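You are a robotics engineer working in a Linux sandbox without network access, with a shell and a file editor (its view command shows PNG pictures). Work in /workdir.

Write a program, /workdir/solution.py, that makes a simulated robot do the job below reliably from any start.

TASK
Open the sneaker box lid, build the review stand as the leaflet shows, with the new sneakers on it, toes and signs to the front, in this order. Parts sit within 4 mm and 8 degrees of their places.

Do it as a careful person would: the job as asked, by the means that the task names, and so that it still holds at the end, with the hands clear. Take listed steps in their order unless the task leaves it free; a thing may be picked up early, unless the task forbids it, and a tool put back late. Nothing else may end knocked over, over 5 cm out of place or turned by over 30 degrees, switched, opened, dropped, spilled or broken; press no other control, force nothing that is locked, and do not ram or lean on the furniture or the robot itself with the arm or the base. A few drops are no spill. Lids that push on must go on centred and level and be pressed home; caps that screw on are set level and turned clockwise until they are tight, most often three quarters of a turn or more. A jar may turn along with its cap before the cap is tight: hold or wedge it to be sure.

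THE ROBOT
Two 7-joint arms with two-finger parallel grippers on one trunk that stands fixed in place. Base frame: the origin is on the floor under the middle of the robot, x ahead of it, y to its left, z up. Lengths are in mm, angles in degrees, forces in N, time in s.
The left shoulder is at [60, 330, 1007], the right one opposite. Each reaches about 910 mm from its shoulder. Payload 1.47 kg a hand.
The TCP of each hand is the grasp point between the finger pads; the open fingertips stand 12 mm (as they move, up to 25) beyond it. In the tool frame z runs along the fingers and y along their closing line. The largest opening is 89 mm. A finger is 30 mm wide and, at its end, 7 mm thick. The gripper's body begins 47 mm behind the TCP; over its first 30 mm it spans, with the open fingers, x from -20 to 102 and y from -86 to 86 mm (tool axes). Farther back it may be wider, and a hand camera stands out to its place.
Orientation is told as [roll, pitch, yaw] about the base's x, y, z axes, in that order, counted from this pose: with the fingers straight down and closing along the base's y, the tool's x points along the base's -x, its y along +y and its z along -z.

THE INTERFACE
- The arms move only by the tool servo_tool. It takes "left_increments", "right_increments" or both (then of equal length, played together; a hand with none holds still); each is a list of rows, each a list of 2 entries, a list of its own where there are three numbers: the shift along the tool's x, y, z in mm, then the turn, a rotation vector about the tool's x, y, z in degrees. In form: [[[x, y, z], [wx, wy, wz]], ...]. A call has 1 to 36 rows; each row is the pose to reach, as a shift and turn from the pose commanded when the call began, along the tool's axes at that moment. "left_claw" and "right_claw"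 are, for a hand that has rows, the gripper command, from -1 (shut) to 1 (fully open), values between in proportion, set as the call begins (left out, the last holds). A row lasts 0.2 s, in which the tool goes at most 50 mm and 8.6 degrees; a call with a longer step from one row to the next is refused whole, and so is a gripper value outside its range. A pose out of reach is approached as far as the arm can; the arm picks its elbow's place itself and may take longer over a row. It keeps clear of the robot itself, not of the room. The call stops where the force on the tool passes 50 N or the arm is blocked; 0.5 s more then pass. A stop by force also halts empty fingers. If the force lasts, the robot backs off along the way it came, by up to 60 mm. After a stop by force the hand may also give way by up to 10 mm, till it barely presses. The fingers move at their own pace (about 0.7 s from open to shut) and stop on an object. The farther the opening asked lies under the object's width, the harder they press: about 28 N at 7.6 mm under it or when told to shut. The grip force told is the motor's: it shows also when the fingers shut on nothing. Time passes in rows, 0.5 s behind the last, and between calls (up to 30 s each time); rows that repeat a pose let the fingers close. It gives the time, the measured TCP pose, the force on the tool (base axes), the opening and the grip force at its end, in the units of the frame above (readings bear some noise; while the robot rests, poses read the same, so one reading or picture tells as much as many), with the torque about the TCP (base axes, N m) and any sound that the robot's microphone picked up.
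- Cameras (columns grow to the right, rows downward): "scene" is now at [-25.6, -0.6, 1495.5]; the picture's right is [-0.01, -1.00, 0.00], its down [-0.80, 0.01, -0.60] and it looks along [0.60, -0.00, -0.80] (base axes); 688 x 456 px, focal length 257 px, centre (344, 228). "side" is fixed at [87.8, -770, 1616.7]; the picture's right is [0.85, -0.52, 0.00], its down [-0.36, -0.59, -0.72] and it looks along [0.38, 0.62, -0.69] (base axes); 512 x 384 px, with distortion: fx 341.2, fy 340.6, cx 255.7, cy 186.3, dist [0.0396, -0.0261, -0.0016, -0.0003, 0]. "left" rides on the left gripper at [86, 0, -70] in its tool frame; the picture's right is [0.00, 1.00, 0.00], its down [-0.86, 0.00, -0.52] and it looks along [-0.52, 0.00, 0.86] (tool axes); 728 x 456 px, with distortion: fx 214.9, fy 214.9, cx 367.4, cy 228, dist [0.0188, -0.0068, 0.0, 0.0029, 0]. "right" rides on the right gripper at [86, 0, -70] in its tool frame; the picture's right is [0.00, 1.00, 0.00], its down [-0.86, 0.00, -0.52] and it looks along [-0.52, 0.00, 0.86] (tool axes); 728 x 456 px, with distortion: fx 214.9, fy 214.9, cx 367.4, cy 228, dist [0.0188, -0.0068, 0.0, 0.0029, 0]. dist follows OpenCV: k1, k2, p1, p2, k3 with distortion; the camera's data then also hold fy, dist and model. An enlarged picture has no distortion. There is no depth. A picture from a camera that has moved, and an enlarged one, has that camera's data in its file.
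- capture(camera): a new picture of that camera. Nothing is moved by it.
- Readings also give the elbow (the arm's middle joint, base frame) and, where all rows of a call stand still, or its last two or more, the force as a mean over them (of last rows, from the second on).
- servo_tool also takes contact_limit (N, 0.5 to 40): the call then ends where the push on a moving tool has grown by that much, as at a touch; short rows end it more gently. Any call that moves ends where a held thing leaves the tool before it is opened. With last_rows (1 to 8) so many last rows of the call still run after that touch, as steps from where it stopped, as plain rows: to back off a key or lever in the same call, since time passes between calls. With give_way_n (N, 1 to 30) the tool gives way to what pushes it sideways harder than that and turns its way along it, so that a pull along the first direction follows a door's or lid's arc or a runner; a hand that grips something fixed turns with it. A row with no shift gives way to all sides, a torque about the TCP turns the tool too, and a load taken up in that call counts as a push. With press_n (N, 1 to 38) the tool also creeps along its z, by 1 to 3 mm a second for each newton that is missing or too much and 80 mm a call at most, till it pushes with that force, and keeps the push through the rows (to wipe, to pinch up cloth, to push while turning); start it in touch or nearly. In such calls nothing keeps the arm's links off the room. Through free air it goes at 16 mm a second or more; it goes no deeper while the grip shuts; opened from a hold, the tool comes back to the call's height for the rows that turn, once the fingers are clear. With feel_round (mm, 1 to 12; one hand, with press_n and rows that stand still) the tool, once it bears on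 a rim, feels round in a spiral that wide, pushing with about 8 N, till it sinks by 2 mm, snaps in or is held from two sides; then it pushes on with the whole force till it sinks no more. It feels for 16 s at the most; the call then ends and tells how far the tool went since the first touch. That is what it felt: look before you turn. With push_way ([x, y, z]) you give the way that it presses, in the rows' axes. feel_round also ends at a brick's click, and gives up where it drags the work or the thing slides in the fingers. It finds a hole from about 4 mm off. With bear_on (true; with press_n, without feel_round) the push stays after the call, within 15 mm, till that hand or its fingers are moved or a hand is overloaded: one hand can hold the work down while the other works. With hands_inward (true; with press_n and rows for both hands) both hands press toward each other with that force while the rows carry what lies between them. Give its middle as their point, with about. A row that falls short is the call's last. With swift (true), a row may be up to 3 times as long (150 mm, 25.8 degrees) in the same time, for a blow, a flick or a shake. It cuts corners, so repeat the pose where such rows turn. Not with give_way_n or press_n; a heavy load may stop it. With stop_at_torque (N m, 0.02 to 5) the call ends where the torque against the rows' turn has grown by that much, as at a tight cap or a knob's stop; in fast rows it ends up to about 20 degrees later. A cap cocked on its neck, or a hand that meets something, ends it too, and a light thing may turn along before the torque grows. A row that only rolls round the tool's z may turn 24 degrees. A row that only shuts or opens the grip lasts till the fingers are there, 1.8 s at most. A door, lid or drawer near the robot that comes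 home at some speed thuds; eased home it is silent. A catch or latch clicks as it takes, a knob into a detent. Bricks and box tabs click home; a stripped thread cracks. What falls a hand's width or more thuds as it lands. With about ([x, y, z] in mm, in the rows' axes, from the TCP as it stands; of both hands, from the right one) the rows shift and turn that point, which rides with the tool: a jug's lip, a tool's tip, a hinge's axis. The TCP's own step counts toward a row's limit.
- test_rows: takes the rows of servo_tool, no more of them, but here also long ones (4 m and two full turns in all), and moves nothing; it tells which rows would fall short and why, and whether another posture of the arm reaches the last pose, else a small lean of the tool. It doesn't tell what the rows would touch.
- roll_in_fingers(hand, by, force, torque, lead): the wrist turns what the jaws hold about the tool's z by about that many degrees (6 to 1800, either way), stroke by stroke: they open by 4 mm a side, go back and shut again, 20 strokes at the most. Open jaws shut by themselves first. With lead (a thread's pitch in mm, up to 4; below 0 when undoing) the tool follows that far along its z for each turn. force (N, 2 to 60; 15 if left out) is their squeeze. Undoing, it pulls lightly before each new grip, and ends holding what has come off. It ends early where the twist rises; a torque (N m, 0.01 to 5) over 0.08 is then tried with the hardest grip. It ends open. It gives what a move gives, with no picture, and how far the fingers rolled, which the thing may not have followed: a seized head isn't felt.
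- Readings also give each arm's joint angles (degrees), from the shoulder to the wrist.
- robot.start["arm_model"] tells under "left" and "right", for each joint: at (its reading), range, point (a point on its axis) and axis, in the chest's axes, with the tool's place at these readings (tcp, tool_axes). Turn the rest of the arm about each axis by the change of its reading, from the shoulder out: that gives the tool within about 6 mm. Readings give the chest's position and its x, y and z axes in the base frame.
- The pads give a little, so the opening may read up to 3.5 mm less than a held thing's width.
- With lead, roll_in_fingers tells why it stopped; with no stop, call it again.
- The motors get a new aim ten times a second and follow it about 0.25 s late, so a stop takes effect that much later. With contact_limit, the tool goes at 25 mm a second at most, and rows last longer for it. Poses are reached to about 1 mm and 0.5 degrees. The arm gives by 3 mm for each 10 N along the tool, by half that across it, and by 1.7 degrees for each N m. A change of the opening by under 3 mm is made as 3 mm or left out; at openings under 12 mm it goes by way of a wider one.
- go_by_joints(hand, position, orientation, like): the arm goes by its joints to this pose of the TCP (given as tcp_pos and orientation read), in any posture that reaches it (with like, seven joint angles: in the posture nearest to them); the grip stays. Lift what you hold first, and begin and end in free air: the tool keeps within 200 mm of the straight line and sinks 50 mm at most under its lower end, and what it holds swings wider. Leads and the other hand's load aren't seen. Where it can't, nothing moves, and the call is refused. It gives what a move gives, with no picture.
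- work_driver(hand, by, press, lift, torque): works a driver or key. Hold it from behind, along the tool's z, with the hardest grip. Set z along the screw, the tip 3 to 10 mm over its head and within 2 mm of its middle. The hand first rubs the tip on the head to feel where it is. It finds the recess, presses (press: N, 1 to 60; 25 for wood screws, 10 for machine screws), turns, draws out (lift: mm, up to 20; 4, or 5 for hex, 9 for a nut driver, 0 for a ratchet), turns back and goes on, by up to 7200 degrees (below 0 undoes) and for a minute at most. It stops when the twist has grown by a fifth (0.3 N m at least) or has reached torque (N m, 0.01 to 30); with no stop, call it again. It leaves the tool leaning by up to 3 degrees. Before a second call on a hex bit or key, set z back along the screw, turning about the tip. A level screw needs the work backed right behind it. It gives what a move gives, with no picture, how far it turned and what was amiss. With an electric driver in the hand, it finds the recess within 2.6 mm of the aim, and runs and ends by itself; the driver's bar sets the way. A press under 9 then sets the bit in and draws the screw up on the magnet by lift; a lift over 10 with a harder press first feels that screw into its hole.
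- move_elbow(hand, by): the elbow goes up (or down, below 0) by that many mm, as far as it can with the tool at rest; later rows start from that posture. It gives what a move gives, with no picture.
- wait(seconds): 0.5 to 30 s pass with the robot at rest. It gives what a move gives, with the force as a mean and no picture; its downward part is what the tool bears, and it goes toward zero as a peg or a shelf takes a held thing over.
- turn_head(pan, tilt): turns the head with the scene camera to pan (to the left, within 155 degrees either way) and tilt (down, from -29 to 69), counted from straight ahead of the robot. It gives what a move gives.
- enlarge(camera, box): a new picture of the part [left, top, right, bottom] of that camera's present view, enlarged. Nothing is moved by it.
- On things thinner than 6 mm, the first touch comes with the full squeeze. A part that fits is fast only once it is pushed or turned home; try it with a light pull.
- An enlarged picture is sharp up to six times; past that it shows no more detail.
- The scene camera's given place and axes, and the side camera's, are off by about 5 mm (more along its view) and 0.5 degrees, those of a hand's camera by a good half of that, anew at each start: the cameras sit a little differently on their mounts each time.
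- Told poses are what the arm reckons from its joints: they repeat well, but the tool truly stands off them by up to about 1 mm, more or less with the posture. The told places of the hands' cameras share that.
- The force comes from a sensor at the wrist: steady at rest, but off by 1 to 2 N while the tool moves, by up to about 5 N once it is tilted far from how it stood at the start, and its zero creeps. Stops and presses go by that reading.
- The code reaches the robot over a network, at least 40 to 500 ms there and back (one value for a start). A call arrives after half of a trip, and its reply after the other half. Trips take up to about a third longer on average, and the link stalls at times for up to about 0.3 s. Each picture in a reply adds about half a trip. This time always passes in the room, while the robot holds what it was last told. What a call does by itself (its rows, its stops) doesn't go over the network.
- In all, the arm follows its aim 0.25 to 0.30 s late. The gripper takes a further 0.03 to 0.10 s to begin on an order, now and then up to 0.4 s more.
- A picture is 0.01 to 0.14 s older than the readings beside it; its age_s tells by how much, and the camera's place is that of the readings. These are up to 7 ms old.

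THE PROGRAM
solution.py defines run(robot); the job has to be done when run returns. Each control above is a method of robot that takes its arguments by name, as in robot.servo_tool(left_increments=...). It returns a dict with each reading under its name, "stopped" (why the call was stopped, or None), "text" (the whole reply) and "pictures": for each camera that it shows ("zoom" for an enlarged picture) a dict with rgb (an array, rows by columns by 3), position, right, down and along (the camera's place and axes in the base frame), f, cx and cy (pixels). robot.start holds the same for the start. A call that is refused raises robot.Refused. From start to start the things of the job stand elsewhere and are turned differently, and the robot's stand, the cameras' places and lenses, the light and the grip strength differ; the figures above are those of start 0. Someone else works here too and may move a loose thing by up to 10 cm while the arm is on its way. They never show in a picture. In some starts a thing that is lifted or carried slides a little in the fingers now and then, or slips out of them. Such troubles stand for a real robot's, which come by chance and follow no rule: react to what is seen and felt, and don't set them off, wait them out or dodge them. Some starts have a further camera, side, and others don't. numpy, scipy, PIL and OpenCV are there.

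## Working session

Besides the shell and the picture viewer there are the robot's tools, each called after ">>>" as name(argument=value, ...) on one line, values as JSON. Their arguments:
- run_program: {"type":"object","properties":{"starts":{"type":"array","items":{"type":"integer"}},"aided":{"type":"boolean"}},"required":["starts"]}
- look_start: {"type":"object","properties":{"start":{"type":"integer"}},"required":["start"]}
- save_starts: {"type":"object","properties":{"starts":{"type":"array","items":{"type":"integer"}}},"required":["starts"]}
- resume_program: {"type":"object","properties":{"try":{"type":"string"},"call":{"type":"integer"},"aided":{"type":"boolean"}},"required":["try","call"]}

Start 0 reads:
clock: 0.0
left_tcp_pos: [381.7, 83.7, 1227.1]
left_orientation: [0.0, 0.0, -0.1]
left_wrist_force: [0.0, 0.0, 0.0]
left_ft_torque: [0.0, 0.0, 0.0]
left_finger_gap: 88.8
left_grip_force: 0.1
left_joint angles: [36.5, -6.0, 0.8, 79.7, 0.1, 106.2, -142.8]
left_elbow: [77.1, 315.9, 1304.0]
right_tcp_pos: [317.9, -228.7, 1242.4]
right_orientation: [0.0, 0.0, 0.0]
right_wrist_force: [0.0, 0.0, 0.0]
right_ft_torque: [0.0, 0.0, 0.0]
right_finger_gap: 88.8
right_grip_force: 0.1
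right_joint angles: [68.6, -33.0, -24.8, 95.3, -14.5, 114.5, -138.7]
right_elbow: [37.1, -448.9, 1279.0]
chest position: [-0.1, 0.1, 1007.1]
chest axes: [[1.0, -0.0002, 0.0], [0.0002, 1.0, 0.0], [0.0, 0.0, 1.0]]
head pan, tilt: [-0.4, 52.9]
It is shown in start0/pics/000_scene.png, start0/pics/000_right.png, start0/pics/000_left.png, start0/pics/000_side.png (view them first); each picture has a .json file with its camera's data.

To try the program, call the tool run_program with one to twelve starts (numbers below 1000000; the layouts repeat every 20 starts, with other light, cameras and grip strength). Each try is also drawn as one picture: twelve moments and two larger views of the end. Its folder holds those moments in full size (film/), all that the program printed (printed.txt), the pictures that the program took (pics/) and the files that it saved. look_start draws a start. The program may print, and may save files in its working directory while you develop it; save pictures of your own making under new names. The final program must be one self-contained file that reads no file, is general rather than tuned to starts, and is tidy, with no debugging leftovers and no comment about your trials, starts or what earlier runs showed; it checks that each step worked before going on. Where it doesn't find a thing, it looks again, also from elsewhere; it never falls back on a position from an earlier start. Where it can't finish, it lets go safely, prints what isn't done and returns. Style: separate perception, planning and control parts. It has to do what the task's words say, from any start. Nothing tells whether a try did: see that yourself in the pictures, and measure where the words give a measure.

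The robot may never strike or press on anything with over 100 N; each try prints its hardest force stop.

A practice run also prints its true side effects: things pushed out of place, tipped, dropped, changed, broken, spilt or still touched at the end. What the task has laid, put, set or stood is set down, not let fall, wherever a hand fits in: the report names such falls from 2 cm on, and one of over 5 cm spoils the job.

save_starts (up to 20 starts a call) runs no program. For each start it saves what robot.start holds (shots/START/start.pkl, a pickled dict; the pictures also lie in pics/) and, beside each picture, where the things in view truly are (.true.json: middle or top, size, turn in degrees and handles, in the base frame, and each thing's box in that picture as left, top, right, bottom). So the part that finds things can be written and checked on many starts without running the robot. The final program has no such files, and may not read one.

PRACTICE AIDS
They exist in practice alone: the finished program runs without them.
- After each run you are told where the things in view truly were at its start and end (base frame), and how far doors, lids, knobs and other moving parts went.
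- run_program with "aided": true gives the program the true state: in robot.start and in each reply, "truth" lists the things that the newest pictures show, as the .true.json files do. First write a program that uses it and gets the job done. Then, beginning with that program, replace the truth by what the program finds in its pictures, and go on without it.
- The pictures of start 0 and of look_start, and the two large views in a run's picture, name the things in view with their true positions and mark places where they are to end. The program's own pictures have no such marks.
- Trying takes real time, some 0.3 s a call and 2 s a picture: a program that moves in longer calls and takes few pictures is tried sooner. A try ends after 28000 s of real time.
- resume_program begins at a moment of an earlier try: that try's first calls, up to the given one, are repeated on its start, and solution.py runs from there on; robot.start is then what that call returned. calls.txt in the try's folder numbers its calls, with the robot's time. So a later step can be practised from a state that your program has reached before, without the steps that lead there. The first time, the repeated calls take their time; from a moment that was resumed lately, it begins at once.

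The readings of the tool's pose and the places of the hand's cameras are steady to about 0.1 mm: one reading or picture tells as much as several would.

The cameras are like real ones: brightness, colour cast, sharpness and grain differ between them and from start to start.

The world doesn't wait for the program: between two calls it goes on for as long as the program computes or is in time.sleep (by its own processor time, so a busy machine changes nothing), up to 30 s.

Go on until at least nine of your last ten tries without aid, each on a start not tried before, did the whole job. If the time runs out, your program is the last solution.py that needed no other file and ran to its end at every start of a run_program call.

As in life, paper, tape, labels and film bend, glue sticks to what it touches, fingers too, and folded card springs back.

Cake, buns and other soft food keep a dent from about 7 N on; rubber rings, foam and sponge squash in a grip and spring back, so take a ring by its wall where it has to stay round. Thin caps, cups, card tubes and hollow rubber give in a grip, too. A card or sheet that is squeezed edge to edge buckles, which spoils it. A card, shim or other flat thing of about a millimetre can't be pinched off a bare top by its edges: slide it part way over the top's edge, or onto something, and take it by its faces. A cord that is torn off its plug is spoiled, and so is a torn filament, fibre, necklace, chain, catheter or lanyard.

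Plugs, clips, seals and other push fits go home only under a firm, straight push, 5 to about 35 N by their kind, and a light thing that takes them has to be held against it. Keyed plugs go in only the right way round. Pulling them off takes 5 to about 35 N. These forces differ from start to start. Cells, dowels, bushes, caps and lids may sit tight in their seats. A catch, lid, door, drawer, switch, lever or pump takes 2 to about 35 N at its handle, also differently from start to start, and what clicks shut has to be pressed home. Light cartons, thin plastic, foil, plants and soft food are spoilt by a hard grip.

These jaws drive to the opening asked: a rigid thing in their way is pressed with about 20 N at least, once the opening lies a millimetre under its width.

```bash
cd /workdir; ls -laR . | head -100; nproc; free -g; python3 -V; python3 -c "import numpy, scipy, cv2, PIL; print(numpy.__version__, scipy.__version__, cv2.__version__, PIL.__version__)"
```

```text
.:
total 16
drwxr-xr-x  4 agent agent 4096 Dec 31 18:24 .
drwxr-xr-x 22 root  root  4096 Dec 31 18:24 ..
drwxr-xr-x  2 agent agent 4096 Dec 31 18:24 pics
drwxr-xr-x  3 agent agent 4096 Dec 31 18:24 start0

./pics:
total 8
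drwxr-xr-x 2 agent agent 4096 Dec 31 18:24 .
drwxr-xr-x 4 agent agent 4096 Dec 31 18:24 ..

./start0:
total 12
drwxr-xr-x 3 agent agent 4096 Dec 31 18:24 .
drwxr-xr-x 4 agent agent 4096 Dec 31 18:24 ..
drwxr-xr-x 2 agent agent 4096 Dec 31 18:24 pics

./start0/pics:
total 1596
drwxr-xr-x 2 agent agent   4096 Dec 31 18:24 .
drwxr-xr-x 3 agent agent   4096 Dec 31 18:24 ..
-rw-r--r-- 1 agent agent    268 Jan  1  1970 000_left.json
-rw-r--r-- 1 agent agent 393156 Jan  1  1970 000_left.png
-rw-r--r-- 1 agent agent    270 Jan  1  1970 000_right.json
-rw-r--r-- 1 agent agent 408512 Jan  1  1970 000_right.png
-rw-r--r-- 1 agent agent    193 Jan  1  1970 000_scene.json
-rw-r--r-- 1 agent agent 452330 Jan  1  1970 000_scene.png
-rw-r--r-- 1 agent agent    276 Jan  1  1970 000_side.json
-rw-r--r-- 1 agent agent 349562 Jan  1  1970 000_side.png
2
               total        used        free      shared  buff/cache   available
Mem:               3           0           3           0           0           3
Swap:              0           0           0
Python 3.13.15
2.3.5 1.16.1 4.12.0 12.3.0
```

View /workdir/start0/pics/000_scene.png

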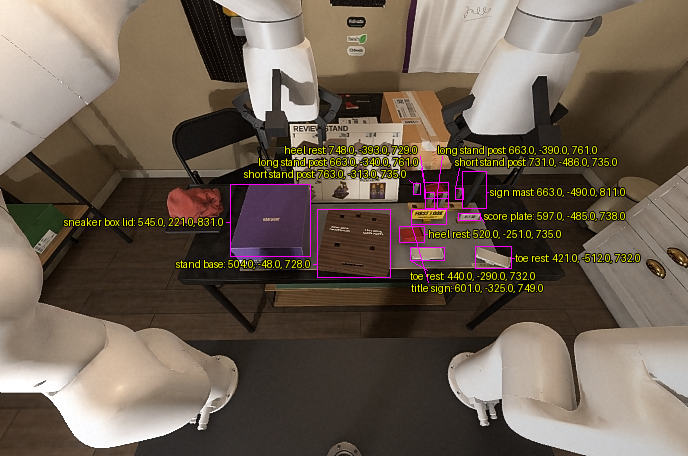

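View /workdir/start0/pics/000_right.png

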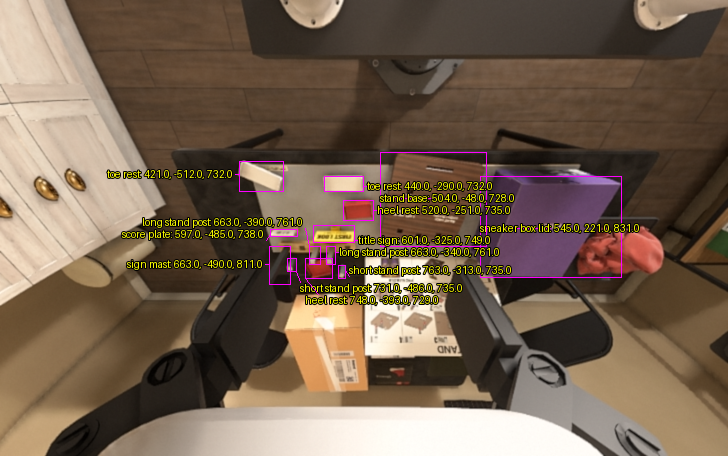

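View /workdir/start0/pics/000_left.png

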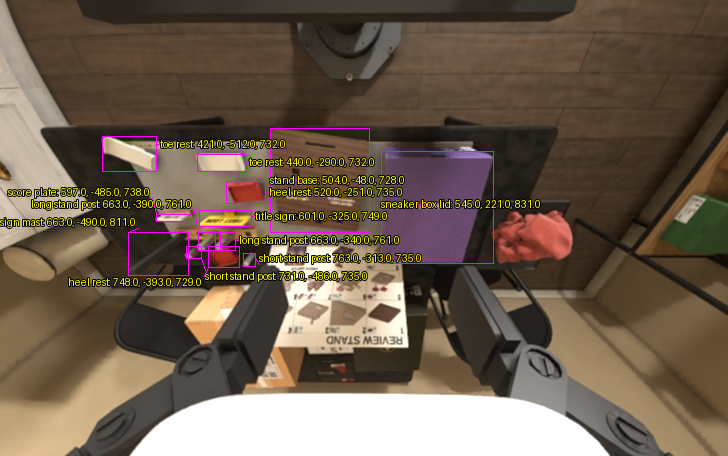

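View /workdir/start0/pics/000_side.png

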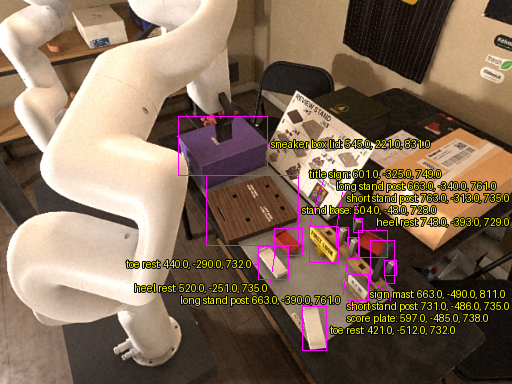

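>>> save_starts(starts=[0,1,2,3,4,5,6,7,8,9,10,11,12,13,14,15,16,17,18,19])

```text
shots/0: start.pkl, pics/000_scene.true.json, pics/000_right.true.json, pics/000_left.true.json, pics/000_side.true.json
shots/1: start.pkl, pics/000_scene.true.json, pics/000_right.true.json, pics/000_left.true.json, pics/000_side.true.json
shots/2: start.pkl, pics/000_scene.true.json, pics/000_right.true.json, pics/000_left.true.json, pics/000_side.true.json
shots/3: start.pkl, pics/000_scene.true.json, pics/000_right.true.json, pics/000_left.true.json, pics/000_side.true.json
shots/4: start.pkl, pics/000_scene.true.json, pics/000_right.true.json, pics/000_left.true.json, pics/000_side.true.json
shots/5: start.pkl, pics/000_scene.true.json, pics/000_right.true.json, pics/000_left.true.json, pics/000_side.true.json
shots/6: start.pkl, pics/000_scene.true.json, pics/000_right.true.json, pics/000_left.true.json, pics/000_side.true.json
shots/7: start.pkl, pics/000_scene.true.json, pics/000_right.true.json, pics/000_left.true.json, pics/000_side.true.json
shots/8: start.pkl, pics/000_scene.true.json, pics/000_right.true.json, pics/000_left.true.json, pics/000_side.true.json
shots/9: start.pkl, pics/000_scene.true.json, pics/000_right.true.json, pics/000_left.true.json, pics/000_side.true.json
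shots/10: start.pkl, pics/000_scene.true.json, pics/000_right.true.json, pics/000_left.true.json, pics/000_side.true.json
shots/11: start.pkl, pics/000_scene.true.json, pics/000_right.true.json, pics/000_left.true.json, pics/000_side.true.json
shots/12: start.pkl, pics/000_scene.true.json, pics/000_right.true.json, pics/000_left.true.json, pics/000_side.true.json
shots/13: start.pkl, pics/000_scene.true.json, pics/000_right.true.json, pics/000_left.true.json, pics/000_side.true.json
shots/14: start.pkl, pics/000_scene.true.json, pics/000_right.true.json, pics/000_left.true.json, pics/000_side.true.json
shots/15: start.pkl, pics/000_scene.true.json, pics/000_right.true.json, pics/000_left.true.json, pics/000_side.true.json
shots/16: start.pkl, pics/000_scene.true.json, pics/000_right.true.json, pics/000_left.true.json, pics/000_side.true.json
shots/17: start.pkl, pics/000_scene.true.json, pics/000_right.true.json, pics/000_left.true.json, pics/000_side.true.json
shots/18: start.pkl, pics/000_scene.true.json, pics/000_right.true.json, pics/000_left.true.json, pics/000_side.true.json
shots/19: start.pkl, pics/000_scene.true.json, pics/000_right.true.json, pics/000_left.true.json, pics/000_side.true.json
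```

```bash
cd /workdir; cat start0/pics/*.json; ls -R shots | head -40; cat shots/0/pics/*scene.true.json
```

```text
{"position": [295.0, 84.3, 1296.5], "right": [0.0029, 1.0, 0.0002], "down": [0.8553, -0.0026, 0.5182], "along": [0.5182, -0.0014, -0.8553], "f": 214.9, "cx": 367.4, "cy": 228.0, "fy": 214.9, "dist": [0.0188, -0.0068, 0.0, 0.0029, 0], "model": "radial", "age_s": 0.116}{"position": [231.7, -228.2, 1312.3], "right": [0.0012, 1.0, 0.0006], "down": [0.8553, -0.0013, 0.5181], "along": [0.5181, -0.0001, -0.8553], "f": 214.9, "cx": 367.4, "cy": 228.0, "fy": 214.9, "dist": [0.0188, -0.0068, 0.0, 0.0029, 0], "model": "radial", "age_s": 0.125}{"position": [-25.6, -0.6, 1495.5], "right": [-0.0074, -1.0, 0.0], "down": [-0.7971, 0.0059, -0.6038], "along": [0.6038, -0.0045, -0.7972], "f": 257.2, "cx": 344.0, "cy": 228.0, "age_s": 0.129}{"position": [87.8, -770.0, 1616.7], "right": [0.8547, -0.5192, 0.0], "down": [-0.3589, -0.5908, -0.7226], "along": [0.3752, 0.6176, -0.6913], "f": 341.2, "cx": 255.7, "cy": 186.3, "fy": 340.6, "dist": [0.0396, -0.0261, -0.0016, -0.0003, 0], "model": "radial", "age_s": 0.115}shots:
0
1
10
11
12
13
14
15
16
17
18
19
2
3
4
5
6
7
8
9

shots/0:
pics
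start.pkl

shots/0/pics:
000_left.json
000_left.png
000_left.true.json
000_right.json
000_right.png
000_right.true.json
000_scene.json
000_scene.png
000_scene.true.json
000_side.json
000_side.png
000_side.true.json

{"time_s": 0.0, "things": [{"name": "sneaker box lid", "centre": [545.0, 221.0, 831.0], "handles": [[545.0, 124.0, 800.0], [404.0, 170.0, 800.0]], "moves": "turns", "axis": [-1.0, 0.0, 0.0], "pivot": [545.0, 343.0, 836.0], "now": -0.0, "shut_open": [0.0, 165.0], "box": [230, 184, 310, 256]}, {"name": "stand base", "centre": [504.0, -48.0, 728.0], "size": [240.0, 260.0, 24.0], "yaw": -98.0, "tilt": 0, "foot_top_z": [716.0, 740.0], "box": [317, 209, 390, 277]}, {"name": "short stand post", "centre": [763.0, -313.0, 735.0], "size": [16.0, 16.0, 50.0], "yaw": -116.0, "tilt": 0, "foot_top_z": [710.0, 760.0], "box": [413, 183, 420, 194]}, {"name": "short stand post", "centre": [731.0, -486.0, 735.0], "size": [16.0, 16.0, 50.0], "yaw": 91.0, "tilt": 0, "foot_top_z": [710.0, 760.0], "box": [455, 188, 463, 199]}, {"name": "heel rest", "centre": [520.0, -251.0, 735.0], "size": [80.0, 55.0, 39.0], "yaw": 96.0, "tilt": 0, "foot_top_z": [716.0, 755.0], "box": [399, 226, 424, 242]}, {"name": "toe rest", "centre": [440.0, -290.0, 732.0], "size": [104.0, 42.0, 33.0], "yaw": -90.0, "tilt": 0, "foot_top_z": [716.0, 749.0], "box": [410, 247, 444, 260]}, {"name": "long stand post", "centre": [663.0, -340.0, 761.0], "size": [16.0, 16.0, 90.0], "yaw": -90.0, "tilt": 0, "foot_top_z": [716.0, 806.0], "box": [425, 192, 434, 208]}, {"name": "long stand post", "centre": [663.0, -390.0, 761.0], "size": [16.0, 16.0, 90.0], "yaw": -90.0, "tilt": 0, "foot_top_z": [716.0, 806.0], "box": [437, 192, 448, 208]}, {"name": "heel rest", "centre": [748.0, -393.0, 729.0], "size": [80.0, 55.0, 39.0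], "yaw": -73.0, "tilt": 0, "foot_top_z": [710.0, 749.0], "box": [424, 182, 448, 198]}, {"name": "toe rest", "centre": [421.0, -512.0, 732.0], "size": [104.0, 42.0, 33.0], "yaw": -116.0, "tilt": 0, "foot_top_z": [716.0, 749.0], "box": [475, 246, 511, 268]}, {"name": "sign mast", "centre": [663.0, -490.0, 811.0], "size": [16.0, 16.0, 190.0], "yaw": -90.0, "tilt": 0, "foot_top_z": [716.0, 906.0], "box": [462, 171, 486, 208]}, {"name": "title sign", "centre": [601.0, -325.0, 749.0], "size": [120.0, 28.0, 67.0], "yaw": -90.0, "tilt": 0, "foot_top_z": [716.0, 783.0], "box": [411, 209, 446, 224]}, {"name": "score plate", "centre": [597.0, -485.0, 738.0], "size": [70.0, 5.0, 44.0], "yaw": -90.0, "tilt": 0, "foot_top_z": [716.0, 760.0], "box": [458, 213, 480, 220]}]}
```

```bash
cd /workdir; cat > show_truth.py <<'E'
import json,glob,sys
for s in range(20):
    th={}
    for f in glob.glob(f'shots/{s}/pics/*.true.json'):
        for t in json.load(open(f))['things']:
            th[(t['name'],tuple(t['centre']))]=t
    print('== start',s)
    for k in sorted(th):
        t=dict(th[k]); t.pop('box',None)
        print('  ',t.pop('name'),*[f'{a}={b}' for a,b in t.items()])
E
python3 show_truth.py | head -150
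```

```text
== start 0
   heel rest centre=[520.0, -251.0, 735.0] size=[80.0, 55.0, 39.0] yaw=96.0 tilt=0 foot_top_z=[716.0, 755.0]
   heel rest centre=[748.0, -393.0, 729.0] size=[80.0, 55.0, 39.0] yaw=-73.0 tilt=0 foot_top_z=[710.0, 749.0]
   long stand post centre=[663.0, -390.0, 761.0] size=[16.0, 16.0, 90.0] yaw=-90.0 tilt=0 foot_top_z=[716.0, 806.0]
   long stand post centre=[663.0, -340.0, 761.0] size=[16.0, 16.0, 90.0] yaw=-90.0 tilt=0 foot_top_z=[716.0, 806.0]
   score plate centre=[597.0, -485.0, 738.0] size=[70.0, 5.0, 44.0] yaw=-90.0 tilt=0 foot_top_z=[716.0, 760.0]
   short stand post centre=[731.0, -486.0, 735.0] size=[16.0, 16.0, 50.0] yaw=91.0 tilt=0 foot_top_z=[710.0, 760.0]
   short stand post centre=[763.0, -313.0, 735.0] size=[16.0, 16.0, 50.0] yaw=-116.0 tilt=0 foot_top_z=[710.0, 760.0]
   sign mast centre=[663.0, -490.0, 811.0] size=[16.0, 16.0, 190.0] yaw=-90.0 tilt=0 foot_top_z=[716.0, 906.0]
   sneaker box lid centre=[545.0, 221.0, 831.0] handles=[[545.0, 124.0, 800.0], [404.0, 170.0, 800.0]] moves=turns axis=[-1.0, 0.0, 0.0] pivot=[545.0, 343.0, 836.0] now=-0.0 shut_open=[0.0, 165.0]
   stand base centre=[504.0, -48.0, 728.0] size=[240.0, 260.0, 24.0] yaw=-98.0 tilt=0 foot_top_z=[716.0, 740.0]
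   title sign centre=[601.0, -325.0, 749.0] size=[120.0, 28.0, 67.0] yaw=-90.0 tilt=0 foot_top_z=[716.0, 783.0]
   toe rest centre=[421.0, -512.0, 732.0] size=[104.0, 42.0, 33.0] yaw=-116.0 tilt=0 foot_top_z=[716.0, 749.0]
   toe rest centre=[440.0, -290.0, 732.0] size=[104.0, 42.0, 33.0] yaw=-90.0 tilt=0 foot_top_z=[716.0, 749.0]
== start 1
   heel rest centre=[631.0, -135.0, 735.0] size=[80.0, 55.0, 39.0] yaw=-90.0 tilt=0 foot_top_z=[716.0, 755.0]
   heel rest centre=[842.0, -326.0, 729.0] size=[80.0, 55.0, 39.0] yaw=104.0 tilt=0 foot_top_z=[710.0, 749.0]
   long stand post centre=[763.0, -240.0, 761.0] size=[16.0, 16.0, 90.0] yaw=-90.0 tilt=0 foot_top_z=[716.0, 806.0]
   long stand post centre=[763.0, -190.0, 761.0] size=[16.0, 16.0, 90.0] yaw=-90.0 tilt=0 foot_top_z=[716.0, 806.0]
   score plate centre=[697.0, -335.0, 738.0] size=[70.0, 5.0, 44.0] yaw=-90.0 tilt=0 foot_top_z=[716.0, 760.0]
   short stand post centre=[520.0, -319.0, 741.0] size=[16.0, 16.0, 50.0] yaw=-66.0 tilt=0 foot_top_z=[716.0, 766.0]
   short stand post centre=[889.0, -129.0, 735.0] size=[16.0, 16.0, 50.0] yaw=-81.0 tilt=0 foot_top_z=[710.0, 760.0]
   sign mast centre=[763.0, -340.0, 811.0] size=[16.0, 16.0, 190.0] yaw=-90.0 tilt=0 foot_top_z=[716.0, 906.0]
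   sneaker box lid centre=[645.0, 371.0, 831.0] handles=[[645.0, 274.0, 800.0], [504.0, 320.0, 800.0]] moves=turns axis=[-1.0, 0.0, 0.0] pivot=[645.0, 493.0, 836.0] now=-0.0 shut_open=[0.0, 165.0]
   stand base centre=[645.0, 90.0, 728.0] size=[240.0, 260.0, 24.0] yaw=-90.0 tilt=0 foot_top_z=[716.0, 740.0]
   title sign centre=[701.0, -175.0, 749.0] size=[120.0, 28.0, 67.0] yaw=-90.0 tilt=0 foot_top_z=[716.0, 783.0]
   toe rest centre=[540.0, -140.0, 732.0] size=[104.0, 42.0, 33.0] yaw=-90.0 tilt=0 foot_top_z=[716.0, 749.0]
   toe rest centre=[604.0, -435.0, 726.0] size=[104.0, 42.0, 33.0] yaw=-180.0 tilt=0 foot_top_z=[710.0, 743.0]
== start 2
   heel rest centre=[481.0, -285.0, 735.0] size=[80.0, 55.0, 39.0] yaw=-90.0 tilt=0 foot_top_z=[716.0, 755.0]
   heel rest centre=[692.0, -410.0, 729.0] size=[80.0, 55.0, 39.0] yaw=-76.0 tilt=0 foot_top_z=[710.0, 749.0]
   long stand post centre=[613.0, -390.0, 761.0] size=[16.0, 16.0, 90.0] yaw=-90.0 tilt=0 foot_top_z=[716.0, 806.0]
   long stand post centre=[613.0, -340.0, 761.0] size=[16.0, 16.0, 90.0] yaw=-90.0 tilt=0 foot_top_z=[716.0, 806.0]
   score plate centre=[547.0, -485.0, 738.0] size=[70.0, 5.0, 44.0] yaw=-90.0 tilt=0 foot_top_z=[716.0, 760.0]
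   short stand post centre=[517.0, -549.0, 741.0] size=[16.0, 16.0, 50.0] yaw=-25.0 tilt=0 foot_top_z=[716.0, 766.0]
   short stand post centre=[615.0, -231.0, 741.0] size=[16.0, 16.0, 50.0] yaw=180.0 tilt=0 foot_top_z=[716.0, 766.0]
   sign mast centre=[613.0, -490.0, 811.0] size=[16.0, 16.0, 190.0] yaw=-90.0 tilt=0 foot_top_z=[716.0, 906.0]
   sneaker box lid centre=[495.0, 221.0, 831.0] handles=[[495.0, 124.0, 800.0], [354.0, 170.0, 800.0]] moves=turns axis=[-1.0, 0.0, 0.0] pivot=[495.0, 343.0, 836.0] now=-0.0 shut_open=[0.0, 165.0]
   stand base centre=[495.0, -60.0, 728.0] size=[240.0, 260.0, 24.0] yaw=-90.0 tilt=0 foot_top_z=[716.0, 740.0]
   title sign centre=[551.0, -325.0, 749.0] size=[120.0, 28.0, 67.0] yaw=-90.0 tilt=0 foot_top_z=[716.0, 783.0]
   toe rest centre=[390.0, -290.0, 732.0] size=[104.0, 42.0, 33.0] yaw=-90.0 tilt=0 foot_top_z=[716.0, 749.0]
   toe rest centre=[419.0, -512.0, 732.0] size=[104.0, 42.0, 33.0] yaw=-31.0 tilt=0 foot_top_z=[716.0, 749.0]
== start 3
   heel rest centre=[630.0, -235.0, 735.0] size=[80.0, 55.0, 39.0] yaw=-90.0 tilt=0 foot_top_z=[716.0, 755.0]
   heel rest centre=[650.0, -475.0, 735.0] size=[80.0, 55.0, 39.0] yaw=86.0 tilt=0 foot_top_z=[716.0, 755.0]
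   long stand post centre=[763.0, -340.0, 761.0] size=[16.0, 16.0, 90.0] yaw=-90.0 tilt=0 foot_top_z=[716.0, 806.0]
   long stand post centre=[763.0, -290.0, 761.0] size=[16.0, 16.0, 90.0] yaw=-90.0 tilt=0 foot_top_z=[716.0, 806.0]
   score plate centre=[697.0, -435.0, 738.0] size=[70.0, 5.0, 44.0] yaw=-90.0 tilt=0 foot_top_z=[716.0, 760.0]
   short stand post centre=[685.0, -187.0, 741.0] size=[16.0, 16.0, 50.0] yaw=106.0 tilt=0 foot_top_z=[716.0, 766.0]
   short stand post centre=[834.0, -309.0, 735.0] size=[16.0, 16.0, 50.0] yaw=-55.0 tilt=0 foot_top_z=[710.0, 760.0]
   sign mast centre=[763.0, -440.0, 811.0] size=[16.0, 16.0, 190.0] yaw=-90.0 tilt=0 foot_top_z=[716.0, 906.0]
   sneaker box lid centre=[645.0, 271.0, 831.0] handles=[[645.0, 174.0, 800.0], [504.0, 220.0, 800.0]] moves=turns axis=[-1.0, 0.0, 0.0] pivot=[645.0, 393.0, 836.0] now=-0.0 shut_open=[0.0, 165.0]
   stand base centre=[645.0, -10.0, 728.0] size=[240.0, 260.0, 24.0] yaw=-90.0 tilt=0 foot_top_z=[716.0, 740.0]
   title sign centre=[701.0, -275.0, 749.0] size=[120.0, 28.0, 67.0] yaw=-90.0 tilt=0 foot_top_z=[716.0, 783.0]
   toe rest centre=[501.0, -235.0, 732.0] size=[104.0, 42.0, 33.0] yaw=83.0 tilt=0 foot_top_z=[716.0, 749.0]
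   toe rest centre=[524.0, -408.0, 732.0] size=[104.0, 42.0, 33.0] yaw=-80.0 tilt=0 foot_top_z=[716.0, 749.0]
== start 4
   heel rest centre=[432.0, -425.0, 735.0] size=[80.0, 55.0, 39.0] yaw=0.0 tilt=0 foot_top_z=[716.0, 755.0]
   heel rest centre=[434.0, -228.0, 735.0] size=[80.0, 55.0, 39.0] yaw=9.0 tilt=0 foot_top_z=[716.0, 755.0]
   long stand post centre=[613.0, -290.0, 761.0] size=[16.0, 16.0, 90.0] yaw=-90.0 tilt=0 foot_top_z=[716.0, 806.0]
   long stand post centre=[613.0, -240.0, 761.0] size=[16.0, 16.0, 90.0] yaw=-90.0 tilt=0 foot_top_z=[716.0, 806.0]
   score plate centre=[547.0, -385.0, 738.0] size=[70.0, 5.0, 44.0] yaw=-90.0 tilt=0 foot_top_z=[716.0, 760.0]
   short stand post centre=[430.0, -305.0, 741.0] size=[16.0, 16.0, 50.0] yaw=80.0 tilt=0 foot_top_z=[716.0, 766.0]
   short stand post centre=[636.0, -155.0, 741.0] size=[16.0, 16.0, 50.0] yaw=6.0 tilt=0 foot_top_z=[716.0, 766.0]
   sign mast centre=[613.0, -390.0, 811.0] size=[16.0, 16.0, 190.0] yaw=-90.0 tilt=0 foot_top_z=[716.0, 906.0]
   sneaker box lid centre=[495.0, 321.0, 831.0] handles=[[495.0, 224.0, 800.0], [354.0, 270.0, 800.0]] moves=turns axis=[-1.0, 0.0, 0.0] pivot=[495.0, 443.0, 836.0] now=-0.0 shut_open=[0.0, 165.0]
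   stand base centre=[495.0, 40.0, 728.0] size=[240.0, 260.0, 24.0] yaw=-90.0 tilt=0 foot_top_z=[716.0, 740.0]
   title sign centre=[551.0, -225.0, 749.0] size=[120.0, 28.0, 67.0] yaw=-90.0 tilt=0 foot_top_z=[716.0, 783.0]
   toe rest centre=[368.0, -146.0, 732.0] size=[104.0, 42.0, 33.0] yaw=167.0 tilt=0 foot_top_z=[716.0, 749.0]
   toe rest centre=[684.0, -387.0, 726.0] size=[104.0, 42.0, 33.0] yaw=108.0 tilt=0 foot_top_z=[710.0, 743.0]
== start 5
   heel rest centre=[580.0, -562.0, 735.0] size=[80.0, 55.0, 39.0] yaw=-73.0 tilt=0 foot_top_z=[716.0, 755.0]
   heel rest centre=[580.0, -335.0, 735.0] size=[80.0, 55.0, 39.0] yaw=-90.0 tilt=0 foot_top_z=[716.0, 755.0]
   long stand post centre=[713.0, -440.0, 761.0] size=[16.0, 16.0, 90.0] yaw=-90.0 tilt=0 foot_top_z=[716.0, 806.0]
   long stand post centre=[713.0, -390.0, 761.0] size=[16.0, 16.0, 90.0] yaw=-90.0 tilt=0 foot_top_z=[716.0, 806.0]
   score plate centre=[647.0, -535.0, 738.0] size=[70.0, 5.0, 44.0] yaw=-90.0 tilt=0 foot_top_z=[716.0, 760.0]
   short stand post centre=[793.0, -516.0, 735.0] size=[16.0, 16.0, 50.0] yaw=-40.0 tilt=0 foot_top_z=[710.0, 760.0]
   short stand post centre=[818.0, -336.0, 735.0] size=[16.0, 16.0, 50.0] yaw=-86.0 tilt=0 foot_top_z=[710.0, 760.0]
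   sign mast centre=[713.0, -540.0, 811.0] size=[16.0, 16.0, 190.0] yaw=-90.0 tilt=0 foot_top_z=[716.0, 906.0]
   sneaker box lid centre=[595.0, 171.0, 831.0] handles=[[595.0, 74.0, 800.0], [454.0, 120.0, 800.0]] moves=turns axis=[-1.0, 0.0, 0.0] pivot=[595.0, 293.0, 836.0] now=-0.0 shut_open=[0.0, 165.0]
   stand base centre=[557.0, -93.0, 728.0] size=[240.0, 260.0, 24.0] yaw=-167.0 tilt=0 foot_top_z=[716.0, 740.0]
   title sign centre=[651.0, -375.0, 749.0] size=[120.0, 28.0, 67.0] yaw=-90.0 tilt=0 foot_top_z=[716.0, 783.0]
   toe rest centre=[454.0, -470.0, 732.0] size=[104.0, 42.0, 33.0] yaw=59.0 tilt=0 foot_top_z=[716.0, 749.0]
   toe rest centre=[490.0, -340.0, 732.0] size=[104.0, 42.0, 33.0] yaw=-90.0 tilt=0 foot_top_z=[716.0, 749.0]
== start 6
   heel rest centre=[530.0, -135.0, 735.0] size=[80.0, 55.0, 39.0] yaw=-90.0 tilt=0 foot_top_z=[716.0, 755.0]
   heel rest centre=[542.0, -297.0, 735.0] size=[80.0, 55.0, 39.0] yaw=-77.0 tilt=0 foot_top_z=[716.0, 755.0]
   long stand post centre=[663.0, -240.0, 761.0] size=[16.0, 16.0, 90.0] yaw=-90.0 tilt=0 foot_top_z=[716.0, 806.0]
   long stand post centre=[663.0, -190.0, 761.0] size=[16.0, 16.0, 90.0] yaw=-90.0 tilt=0 foot_top_z=[716.0, 806.0]
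   score plate centre=[597.0, -335.0, 738.0] size=[70.0, 5.0, 44.0] yaw=-90.0 tilt=0 foot_top_z=[716.0, 760.0]
   short stand post centre=[748.0, -445.0, 735.0] size=[16.0, 16.0, 50.0] yaw=-130.0 tilt=0 foot_top_z=[710.0, 760.0]
   short stand post centre=[777.0, -121.0, 735.0] size=[16.0, 16.0, 50.0] yaw=-164.0 tilt=0 foot_top_z=[710.0, 760.0]
   sign mast centre=[663.0, -340.0, 811.0] size=[16.0, 16.0, 190.0] yaw=-90.0 tilt=0 foot_top_z=[716.0, 906.0]
   sneaker box lid centre=[545.0, 371.0, 831.0] handles=[[545.0, 274.0, 800.0], [404.0, 320.0, 800.0]] moves=turns axis=[-1.0, 0.0, 0.0] pivot=[545.0, 493.0, 836.0] now=-0.0 shut_open=[0.0, 165.0]
   stand base centre=[545.0, 90.0, 728.0] size=[240.0, 260.0, 24.0] yaw=-90.0 tilt=0 foot_top_z=[716.0, 740.0]
   title sign centre=[604.0, -161.0, 749.0] size=[120.0, 28.0, 67.0] yaw=92.0 tilt=0 foot_top_z=[716.0, 783.0]
   toe rest centre=[432.0, -383.0, 732.0] size=[104.0, 42.0, 33.0] yaw=126.0 tilt=0 foot_top_z=[716.0, 749.0]
   toe rest centre=[464.0, -103.0, 732.0] size=[104.0, 42.0, 33.0] yaw=-92.0 tilt=0 foot_top_z=[716.0, 749.0]
== start 7
   heel rest centre=[630.0, -415.0, 735.0] size=[80.0, 55.0, 39.0] yaw=-90.0 tilt=0 foot_top_z=[716.0, 755.0]
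   heel rest centre=[630.0, -285.0, 735.0] size=[80.0, 55.0, 39.0] yaw=-90.0 tilt=0 foot_top_z=[716.0, 755.0]
   long stand post centre=[763.0, -390.0, 761.0] size=[16.0, 16.0, 90.0] yaw=-90.0 tilt=0 foot_top_z=[716.0, 806.0]
   long stand post centre=[763.0, -340.0, 761.0] size=[16.0, 16.0, 90.0] yaw=-90.0 tilt=0 foot_top_z=[716.0, 806.0]
   score plate centre=[697.0, -485.0, 738.0] size=[70.0, 5.0, 44.0] yaw=-90.0 tilt=0 foot_top_z=[716.0, 760.0]
   short stand post centre=[662.0, -354.0, 741.0] size=[16.0, 16.0, 50.0] yaw=91.0 tilt=0 foot_top_z=[716.0, 766.0]
   short stand post centre=[862.0, -273.0, 735.0] size=[16.0, 16.0, 50.0] yaw=144.0 tilt=0 foot_top_z=[710.0, 760.0]
   sign mast centre=[763.0, -490.0, 811.0] size=[16.0, 16.0, 190.0] yaw=-90.0 tilt=0 foot_top_z=[716.0, 906.0]
   sneaker box lid centre=[645.0, 221.0, 831.0] handles=[[645.0, 124.0, 800.0], [504.0, 170.0, 800.0]] moves=turns axis=[-1.0, 0.0, 0.0] pivot=[645.0, 343.0, 836.0] now=-0.0 shut_open=[0.0, 165.0]
   stand base centre=[645.0, -60.0, 728.0] size=[240.0, 260.0, 24.0] yaw=-90.0 tilt=0 foot_top_z=[716.0, 740.0]
   title sign centre=[701.0, -325.0, 749.0] size=[120.0, 28.0, 67.0] yaw=-90.0 tilt=0 foot_top_z=[716.0, 783.0]
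   toe rest centre=[521.0, -268.0, 732.0] size=[104.0, 42.0, 33.0] yaw=96.0 tilt=0 foot_top_z=[716.0, 749.0]
   toe rest centre=[849.0, -390.0, 726.0] size=[104.0, 42.0, 33.0] yaw=-26.0 tilt=0 foot_top_z=[710.0, 743.0]
== start 8
   heel rest centre=[419.0, -365.0, 735.0] size=[80.0, 55.0, 39.0] yaw=60.0 tilt=0 foot_top_z=[716.0, 755.0]
   heel rest centre=[530.0, -235.0, 735.0] size=[80.0, 55.0, 39.0] yaw=-90.0 tilt=0 foot_top_z=[716.0, 755.0]
   long stand post centre=[663.0, -340.0, 761.0] size=[16.0, 16.0, 90.0] yaw=-90.0 tilt=0 foot_top_z=[716.0, 806.0]
   long stand post centre=[663.0, -290.0, 761.0] size=[16.0, 16.0, 90.0] yaw=-90.0 tilt=0 foot_top_z=[716.0, 806.0]
   score plate centre=[597.0, -435.0, 738.0] size=[70.0, 5.0, 44.0] yaw=-90.0 tilt=0 foot_top_z=[716.0, 760.0]
   short stand post centre=[510.0, -560.0, 735.0] size=[16.0, 16.0, 50.0] yaw=77.0 tilt=0 foot_top_z=[710.0, 760.0]
   short stand post centre=[612.0, -186.0, 741.0] size=[16.0, 16.0, 50.0] yaw=-16.0 tilt=0 foot_top_z=[716.0, 766.0]
   sign mast centre=[663.0, -440.0, 811.0] size=[16.0, 16.0, 190.0] yaw=-90.0 tilt=0 foot_top_z=[716.0, 906.0]
   sneaker box lid centre=[545.0, 271.0, 831.0] handles=[[545.0, 174.0, 800.0], [404.0, 220.0, 800.0]] moves=turns axis=[-1.0, 0.0, 0.0] pivot=[545.0, 393.0, 836.0] now=-0.0 shut_open=[0.0, 165.0]
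   stand base centre=[545.0, -10.0, 728.0] size=[240.0, 260.0, 24.0] yaw=-90.0 tilt=0 foot_top_z=[716.0, 740.0]
   title sign centre=[601.0, -275.0, 749.0] size=[120.0, 28.0, 67.0] yaw=-90.0 tilt=0 foot_top_z=[716.0, 783.0]
   toe rest centre=[403.0, -208.0, 732.0] size=[104.0, 42.0, 33.0] yaw=-118.0 tilt=0 foot_top_z=[716.0, 749.0]
   toe rest centre=[646.0, -583.0, 726.0] size=[104.0, 42.0, 33.0] yaw=176.0 tilt=0 foot_top_z=[710.0, 743.0]
== start 9
   heel rest centre=[529.0, -515.0, 733.0] size=[80.0, 55.0, 39.0] yaw=44.0 tilt=18 foot_top_z=[702.0, 764.0]
   heel rest centre=[530.0, -235.0, 735.0] size=[80.0, 55.0, 39.0] yaw=-90.0 tilt=0 foot_top_z=[716.0, 755.0]
   long stand post centre=[663.0, -340.0, 761.0] size=[16.0, 16.0, 90.0] yaw=-90.0 tilt=0 foot_top_z=[716.0, 806.0]
   long stand post centre=[663.0, -290.0, 761.0] size=[16.0, 16.0, 90.0] yaw=-90.0 tilt=0 foot_top_z=[716.0, 806.0]
   score plate centre=[597.0, -435.0, 738.0] size=[70.0, 5.0, 44.0] yaw=-90.0 tilt=0 foot_top_z=[716.0, 760.0]
   short stand post centre=[602.0, -373.0, 741.0] size=[16.0, 16.0, 50.0] yaw=12.0 tilt=0 foot_top_z=[716.0, 766.0]
   short stand post centre=[762.0, -278.0, 735.0] size=[16.0, 16.0, 50.0] yaw=42.0 tilt=0 foot_top_z=[710.0, 760.0]
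   sign mast centre=[663.0, -440.0, 811.0] size=[16.0, 16.0, 190.0] yaw=-90.0 tilt=0 foot_top_z=[716.0, 906.0]
   sneaker box lid centre=[545.0, 271.0, 831.0] handles=[[545.0, 174.0, 800.0], [404.0, 220.0, 800.0]] moves=turns axis=[-1.0, 0.0, 0.0] pivot=[545.0, 393.0, 836.0] now=-0.0 shut_open=[0.0, 165.0]
   stand base centre=[545.0, -10.0, 728.0] size=[240.0, 260.0, 24.0] yaw=-90.0 tilt=0 foot_top_z=[716.0, 740.0]
   title sign centre=[601.0, -275.0, 749.0] size=[120.0, 28.0, 67.0] yaw=-90.0 tilt=0 foot_top_z=[716.0, 783.0]
   toe rest centre=[445.0, -275.0, 732.0] size=[104.0, 42.0, 33.0] yaw=-81.0 tilt=0 foot_top_z=[716.0, 749.0]
   toe rest centre=[479.0, -392.0, 732.0] size=[104.0, 42.0, 33.0] yaw=-144.0 tilt=0 foot_top_z=[716.0, 749.0]
== start 10
   heel rest centre=[630.0, -315.0, 735.0] size=[80.0, 55.0, 39.0] yaw=-90.0 tilt=0 foot_top_z=[716.0, 755.0]
   heel rest centre=[630.0, -185.0, 735.0] size=[80.0, 55.0, 39.0] yaw=-90.0 tilt=0 foot_top_z=[716.0, 755.0]
   long stand post centre=[763.0, -290.0, 761.0] size=[16.0, 16.0, 90.0] yaw=-90.0 tilt=0 foot_top_z=[716.0, 806.0]
   long stand post centre=[763.0, -240.0, 761.0] size=[16.0, 16.0, 90.0] yaw=-90.0 tilt=0 foot_top_z=[716.0, 806.0]
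   score plate centre=[697.0, -385.0, 738.0] size=[70.0, 5.0, 44.0] yaw=-90.0 tilt=0 foot_top_z=[716.0, 760.0]
   short stand post centre=[760.0, -433.0, 741.0] size=[16.0, 16.0, 50.0] yaw=52.0 tilt=0 foot_top_z=[716.0, 766.0]
   short stand post centre=[833.0, -188.0, 735.0] size=[16.0, 16.0, 50.0] yaw=52.0 tilt=0 foot_top_z=[710.0, 760.0]
   sign mast centre=[763.0, -390.0, 811.0] size=[16.0, 16.0, 190.0] yaw=-90.0 tilt=0 foot_top_z=[716.0, 906.0]
   sneaker box lid centre=[645.0, 321.0, 831.0] handles=[[645.0, 224.0, 800.0], [504.0, 270.0, 800.0]] moves=turns axis=[-1.0, 0.0, 0.0] pivot=[645.0, 443.0, 836.0] now=-0.0 shut_open=[0.0, 165.0]
```

```bash
cd /workdir; python3 -c "
import pickle,numpy as np
d=pickle.load(open('shots/0/start.pkl','rb'))
for k,v in d.items():
    if k=='pictures':
        for c,p in v.items(): print(c,{a:(b.shape if a=='rgb' else b) for a,b in p.items()})
    else: print(k,v)
for s in range(20):
    d=pickle.load(open(f'shots/{s}/start.pkl','rb'))
    print(s,d['left_tcp_pos'],d['right_tcp_pos'],[(c,p['rgb'].shape[:2],p['f']) for c,p in d['pictures'].items()],d['pictures']['scene']['position'])
"
```

```text
stopped None
text clock: 0.0
left_tcp_pos: [381.7, 83.7, 1227.1]
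left_orientation: [0.0, 0.0, -0.1]
left_wrist_force: [0.0, 0.0, 0.0]
left_ft_torque: [0.0, 0.0, 0.0]
left_finger_gap: 88.8
left_grip_force: 0.1
left_joint angles: [36.5, -6.0, 0.8, 79.7, 0.1, 106.2, -142.8]
left_elbow: [77.1, 315.9, 1304.0]
right_tcp_pos: [317.9, -228.7, 1242.4]
right_orientation: [0.0, 0.0, 0.0]
right_wrist_force: [0.0, 0.0, 0.0]
right_ft_torque: [0.0, 0.0, 0.0]
right_finger_gap: 88.8
right_grip_force: 0.1
right_joint angles: [68.6, -33.0, -24.8, 95.3, -14.5, 114.5, -138.7]
right_elbow: [37.1, -448.9, 1279.0]
chest position: [-0.1, 0.1, 1007.1]
chest axes: [[1.0, -0.0002, 0.0], [0.0002, 1.0, 0.0], [0.0, 0.0, 1.0]]
head pan, tilt: [-0.4, 52.9]
clock 0.0
left_tcp_pos [381.7, 83.7, 1227.1]
left_orientation [0.0, 0.0, -0.1]
left_wrist_force [0.0, 0.0, 0.0]
left_ft_torque [0.0, 0.0, 0.0]
left_finger_gap 88.8
left_grip_force 0.1
left_joint angles [36.5, -6.0, 0.8, 79.7, 0.1, 106.2, -142.8]
left_elbow [77.1, 315.9, 1304.0]
right_tcp_pos [317.9, -228.7, 1242.4]
right_orientation [0.0, 0.0, 0.0]
right_wrist_force [0.0, 0.0, 0.0]
right_ft_torque [0.0, 0.0, 0.0]
right_finger_gap 88.8
right_grip_force 0.1
right_joint angles [68.6, -33.0, -24.8, 95.3, -14.5, 114.5, -138.7]
right_elbow [37.1, -448.9, 1279.0]
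chest position [-0.1, 0.1, 1007.1]
chest axes [[1.0, -0.0002, 0.0], [0.0002, 1.0, 0.0], [0.0, 0.0, 1.0]]
head pan, tilt [-0.4, 52.9]
scene {'position': array([-2.5600e+01, -6.0000e-01,  1.4955e+03]), 'right': array([-0.0074, -1.    ,  0.    ]), 'down': array([-0.7971,  0.0059, -0.6038]), 'along': array([ 0.6038, -0.0045, -0.7972]), 'f': 257.2, 'cx': 344.0, 'cy': 228.0, 'age_s': 0.129, 'rgb': (456, 688, 3)}
right {'position': array([ 231.7, -228.2, 1312.3]), 'right': array([1.2e-03, 1.0e+00, 6.0e-04]), 'down': array([ 0.8553, -0.0013,  0.5181]), 'along': array([ 5.181e-01, -1.000e-04, -8.553e-01]), 'f': 214.9, 'cx': 367.4, 'cy': 228.0, 'fy': 214.9, 'dist': array([ 0.0188, -0.0068,  0.    ,  0.0029,  0.    ]), 'model': 'radial', 'age_s': 0.125, 'rgb': (456, 728, 3)}
left {'position': array([ 295. ,   84.3, 1296.5]), 'right': array([2.9e-03, 1.0e+00, 2.0e-04]), 'down': array([ 0.8553, -0.0026,  0.5182]), 'along': array([ 0.5182, -0.0014, -0.8553]), 'f': 214.9, 'cx': 367.4, 'cy': 228.0, 'fy': 214.9, 'dist': array([ 0.0188, -0.0068,  0.    ,  0.0029,  0.    ]), 'model': 'radial', 'age_s': 0.116, 'rgb': (456, 728, 3)}
side {'position': array([  87.8, -770. , 1616.7]), 'right': array([ 0.8547, -0.5192,  0.    ]), 'down': array([-0.3589, -0.5908, -0.7226]), 'along': array([ 0.3752,  0.6176, -0.6913]), 'f': 341.2, 'cx': 255.7, 'cy': 186.3, 'fy': 340.6, 'dist': array([ 0.0396, -0.0261, -0.0016, -0.0003,  0.    ]), 'model': 'radial', 'age_s': 0.115, 'rgb': (384, 512, 3)}
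arm_model {'left': {'at': [36.53, -5.95, 0.78, 79.73, 0.06, 106.21, -142.79], 'range': [[-175.0, 175.0], [-116.0, 118.0], [-175.0, 175.0], [-3.0, 181.0], [-175.0, 175.0], [-95.0, 178.0], [-175.0, 175.0]], 'point': [[60.0, 330.0, 0.0], [60.0, 330.0, 0.0], [35.6, 348.1, 291.4], [77.1, 316.4, 296.9], [321.3, 130.1, 467.0], [321.3, 130.1, 467.0], [381.8, 84.0, 370.0]], 'axis': [[0.0, 0.0, -1.0], [0.5952, 0.8036, 0.0], [0.0834, -0.0617, -0.9946], [0.606, 0.7955, 0.0014], [-0.7635, 0.5822, -0.2794], [0.6062, 0.7953, 0.0004], [-0.0005, -0.0002, 1.0]], 'slides': [False, False, False, False, False, False, False], 'tcp': [381.9, 84.0, 220.2], 'tool_axes': [[-1.0, 0.0019, -0.0005], [0.0019, 1.0, 0.0002], [0.0005, 0.0002, -1.0]]}, 'right': {'at': [68.62, -32.95, -24.84, 95.26, -14.53, 114.46, -138.72], 'range': [[-175.0, 175.0], [-116.0, 118.0], [-175.0, 175.0], [-3.0, 181.0], [-175.0, 175.0], [-95.0, 178.0], [-175.0, 175.0]], 'point': [[60.0, -330.0, 0.0], [60.0, -330.0, 0.0], [1.9, -478.4, 245.9], [37.0, -449.2, 271.8], [260.8, -278.9, 482.1], [260.8, -278.9, 482.1], [318.0, -228.7, 385.1]], 'axis': [[0.0, 0.0, 1.0], [-0.9312, 0.3645, 0.0], [-0.1983, -0.5065, 0.8391], [-0.7165, 0.6591, 0.2286], [0.6842, 0.6, 0.4147], [-0.6594, 0.7518, 0.0003], [0.0004, 0.0007, -1.0]], 'slides': [False, False, False, False, False, False, False], 'tcp': [318.0, -228.6, 235.3], 'tool_axes': [[-1.0, 0.0004, -0.0004], [0.0004, 1.0, 0.0007], [0.0004, 0.0007, -1.0]]}}
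0 [381.7, 83.7, 1227.1] [317.9, -228.7, 1242.4] [('scene', (456, 688), 257.2), ('right', (456, 728), 214.9), ('left', (456, 728), 214.9), ('side', (384, 512), 341.2)] [-2.5600e+01 -6.0000e-01  1.4955e+03]
1 [345.8, 183.2, 1179.7] [377.4, -105.1, 1224.3] [('scene', (456, 688), 270.1), ('right', (456, 728), 214.9), ('left', (456, 728), 214.9), ('side', (384, 512), 517.2)] [ -18.4    8.2 1506.8]
2 [387.1, 60.3, 1177.1] [343.4, -186.5, 1214.7] [('scene', (456, 688), 282.8), ('right', (456, 728), 214.9), ('left', (456, 728), 214.9), ('side', (384, 512), 355.5)] [ -24.8    2.5 1496.5]
3 [376.0, 109.6, 1226.7] [356.6, -161.8, 1177.0] [('scene', (456, 688), 293.3), ('right', (456, 728), 214.9), ('left', (456, 728), 214.9), ('side', (384, 512), 298.4)] [ -20.     8.7 1504.2]
4 [362.9, 146.1, 1233.6] [302.8, -105.4, 1272.4] [('scene', (456, 688), 298.2), ('right', (456, 728), 214.9), ('left', (456, 728), 214.9), ('side', (384, 512), 505.9)] [ -27.1    8.3 1494.1]
5 [458.4, 63.1, 1189.4] [312.2, -236.5, 1262.9] [('scene', (456, 688), 337.6), ('right', (456, 728), 214.9), ('left', (456, 728), 214.9), ('side', (384, 512), 333.2)] [-2.2100e+01  3.0000e-01  1.5002e+03]
6 [345.2, 184.6, 1209.7] [367.4, -133.4, 1218.5] [('scene', (456, 688), 257.2), ('right', (456, 728), 214.9), ('left', (456, 728), 214.9), ('side', (384, 512), 523.4)] [ -26.3   16.  1496.8]
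7 [304.1, 101.1, 1265.2] [344.5, -185.7, 1255.9] [('scene', (456, 688), 321.3), ('right', (456, 728), 214.9), ('left', (456, 728), 214.9), ('side', (384, 512), 396.1)] [ -18.9    6.  1505.6]
8 [359.4, 156.2, 1198.2] [340.5, -193.7, 1277.0] [('scene', (456, 688), 274.1), ('right', (456, 728), 214.9), ('left', (456, 728), 214.9), ('side', (384, 512), 357.3)] [ -24.6    2.2 1496.8]
9 [356.8, 161.7, 1235.2] [337.1, -200.1, 1264.0] [('scene', (456, 688), 354.7), ('right', (456, 728), 214.9), ('left', (456, 728), 214.9), ('side', (384, 512), 420.4)] [ -20.2    2.7 1503.3]
10 [370.7, 125.0, 1198.6] [369.9, -130.1, 1201.1] [('scene', (456, 688), 335.0), ('right', (456, 728), 214.9), ('left', (456, 728), 214.9), ('side', (384, 512), 410.9)] [ -21.1   12.  1503.1]
11 [340.4, 193.7, 1193.0] [301.3, -109.5, 1262.6] [('scene', (456, 688), 272.8), ('right', (456, 728), 214.9), ('left', (456, 728), 214.9), ('side', (384, 512), 309.2)] [ -26.5   10.7 1495.4]
12 [367.3, 134.4, 1224.2] [351.2, -172.8, 1189.4] [('scene', (456, 688), 291.9), ('right', (456, 728), 214.9), ('left', (456, 728), 214.9), ('side', (384, 512), 477.6)] [-1.8400e+01 -1.0000e-01  1.5026e+03]
13 [295.3, 124.0, 1271.1] [371.8, -123.3, 1242.6] [('scene', (456, 688), 332.1), ('right', (456, 728), 214.9), ('left', (456, 728), 214.9), ('side', (384, 512), 315.1)] [ -20.6   10.5 1503.6]
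14 [385.0, 72.9, 1191.9] [334.9, -203.7, 1229.0] [('scene', (456, 688), 304.5), ('right', (456, 728), 214.9), ('left', (456, 728), 214.9), ('side', (384, 512), 523.4)] [ -19.3   -2.9 1504.6]
15 [299.0, 115.6, 1268.1] [343.8, -188.3, 1253.1] [('scene', (456, 688), 316.7), ('right', (456, 728), 214.9), ('left', (456, 728), 214.9), ('side', (384, 512), 473.0)] [ -21.5    4.8 1501.5]
16 [365.4, 140.9, 1239.6] [362.4, -148.0, 1173.2] [('scene', (456, 688), 307.6), ('right', (456, 728), 214.9), ('left', (456, 728), 214.9), ('side', (384, 512), 388.6)] [ -26.2    9.1 1493.1]
17 [376.7, 110.7, 1206.8] [337.9, -197.3, 1259.2] [('scene', (456, 688), 289.8), ('right', (456, 728), 214.9), ('left', (456, 728), 214.9), ('side', (384, 512), 523.4)] [ -23.8    3.7 1498.1]
18 [361.9, 149.7, 1249.8] [356.9, -160.9, 1180.2] [('scene', (456, 688), 345.3), ('right', (456, 728), 214.9), ('left', (456, 728), 214.9), ('side', (384, 512), 295.0)] [ -23.2   11.5 1499.9]
19 [340.0, 194.5, 1204.4] [289.6, -136.9, 1277.3] [('scene', (456, 688), 326.0), ('right', (456, 728), 214.9), ('left', (456, 728), 214.9), ('side', (384, 512), 329.7)] [ -19.3    5.7 1505. ]
```

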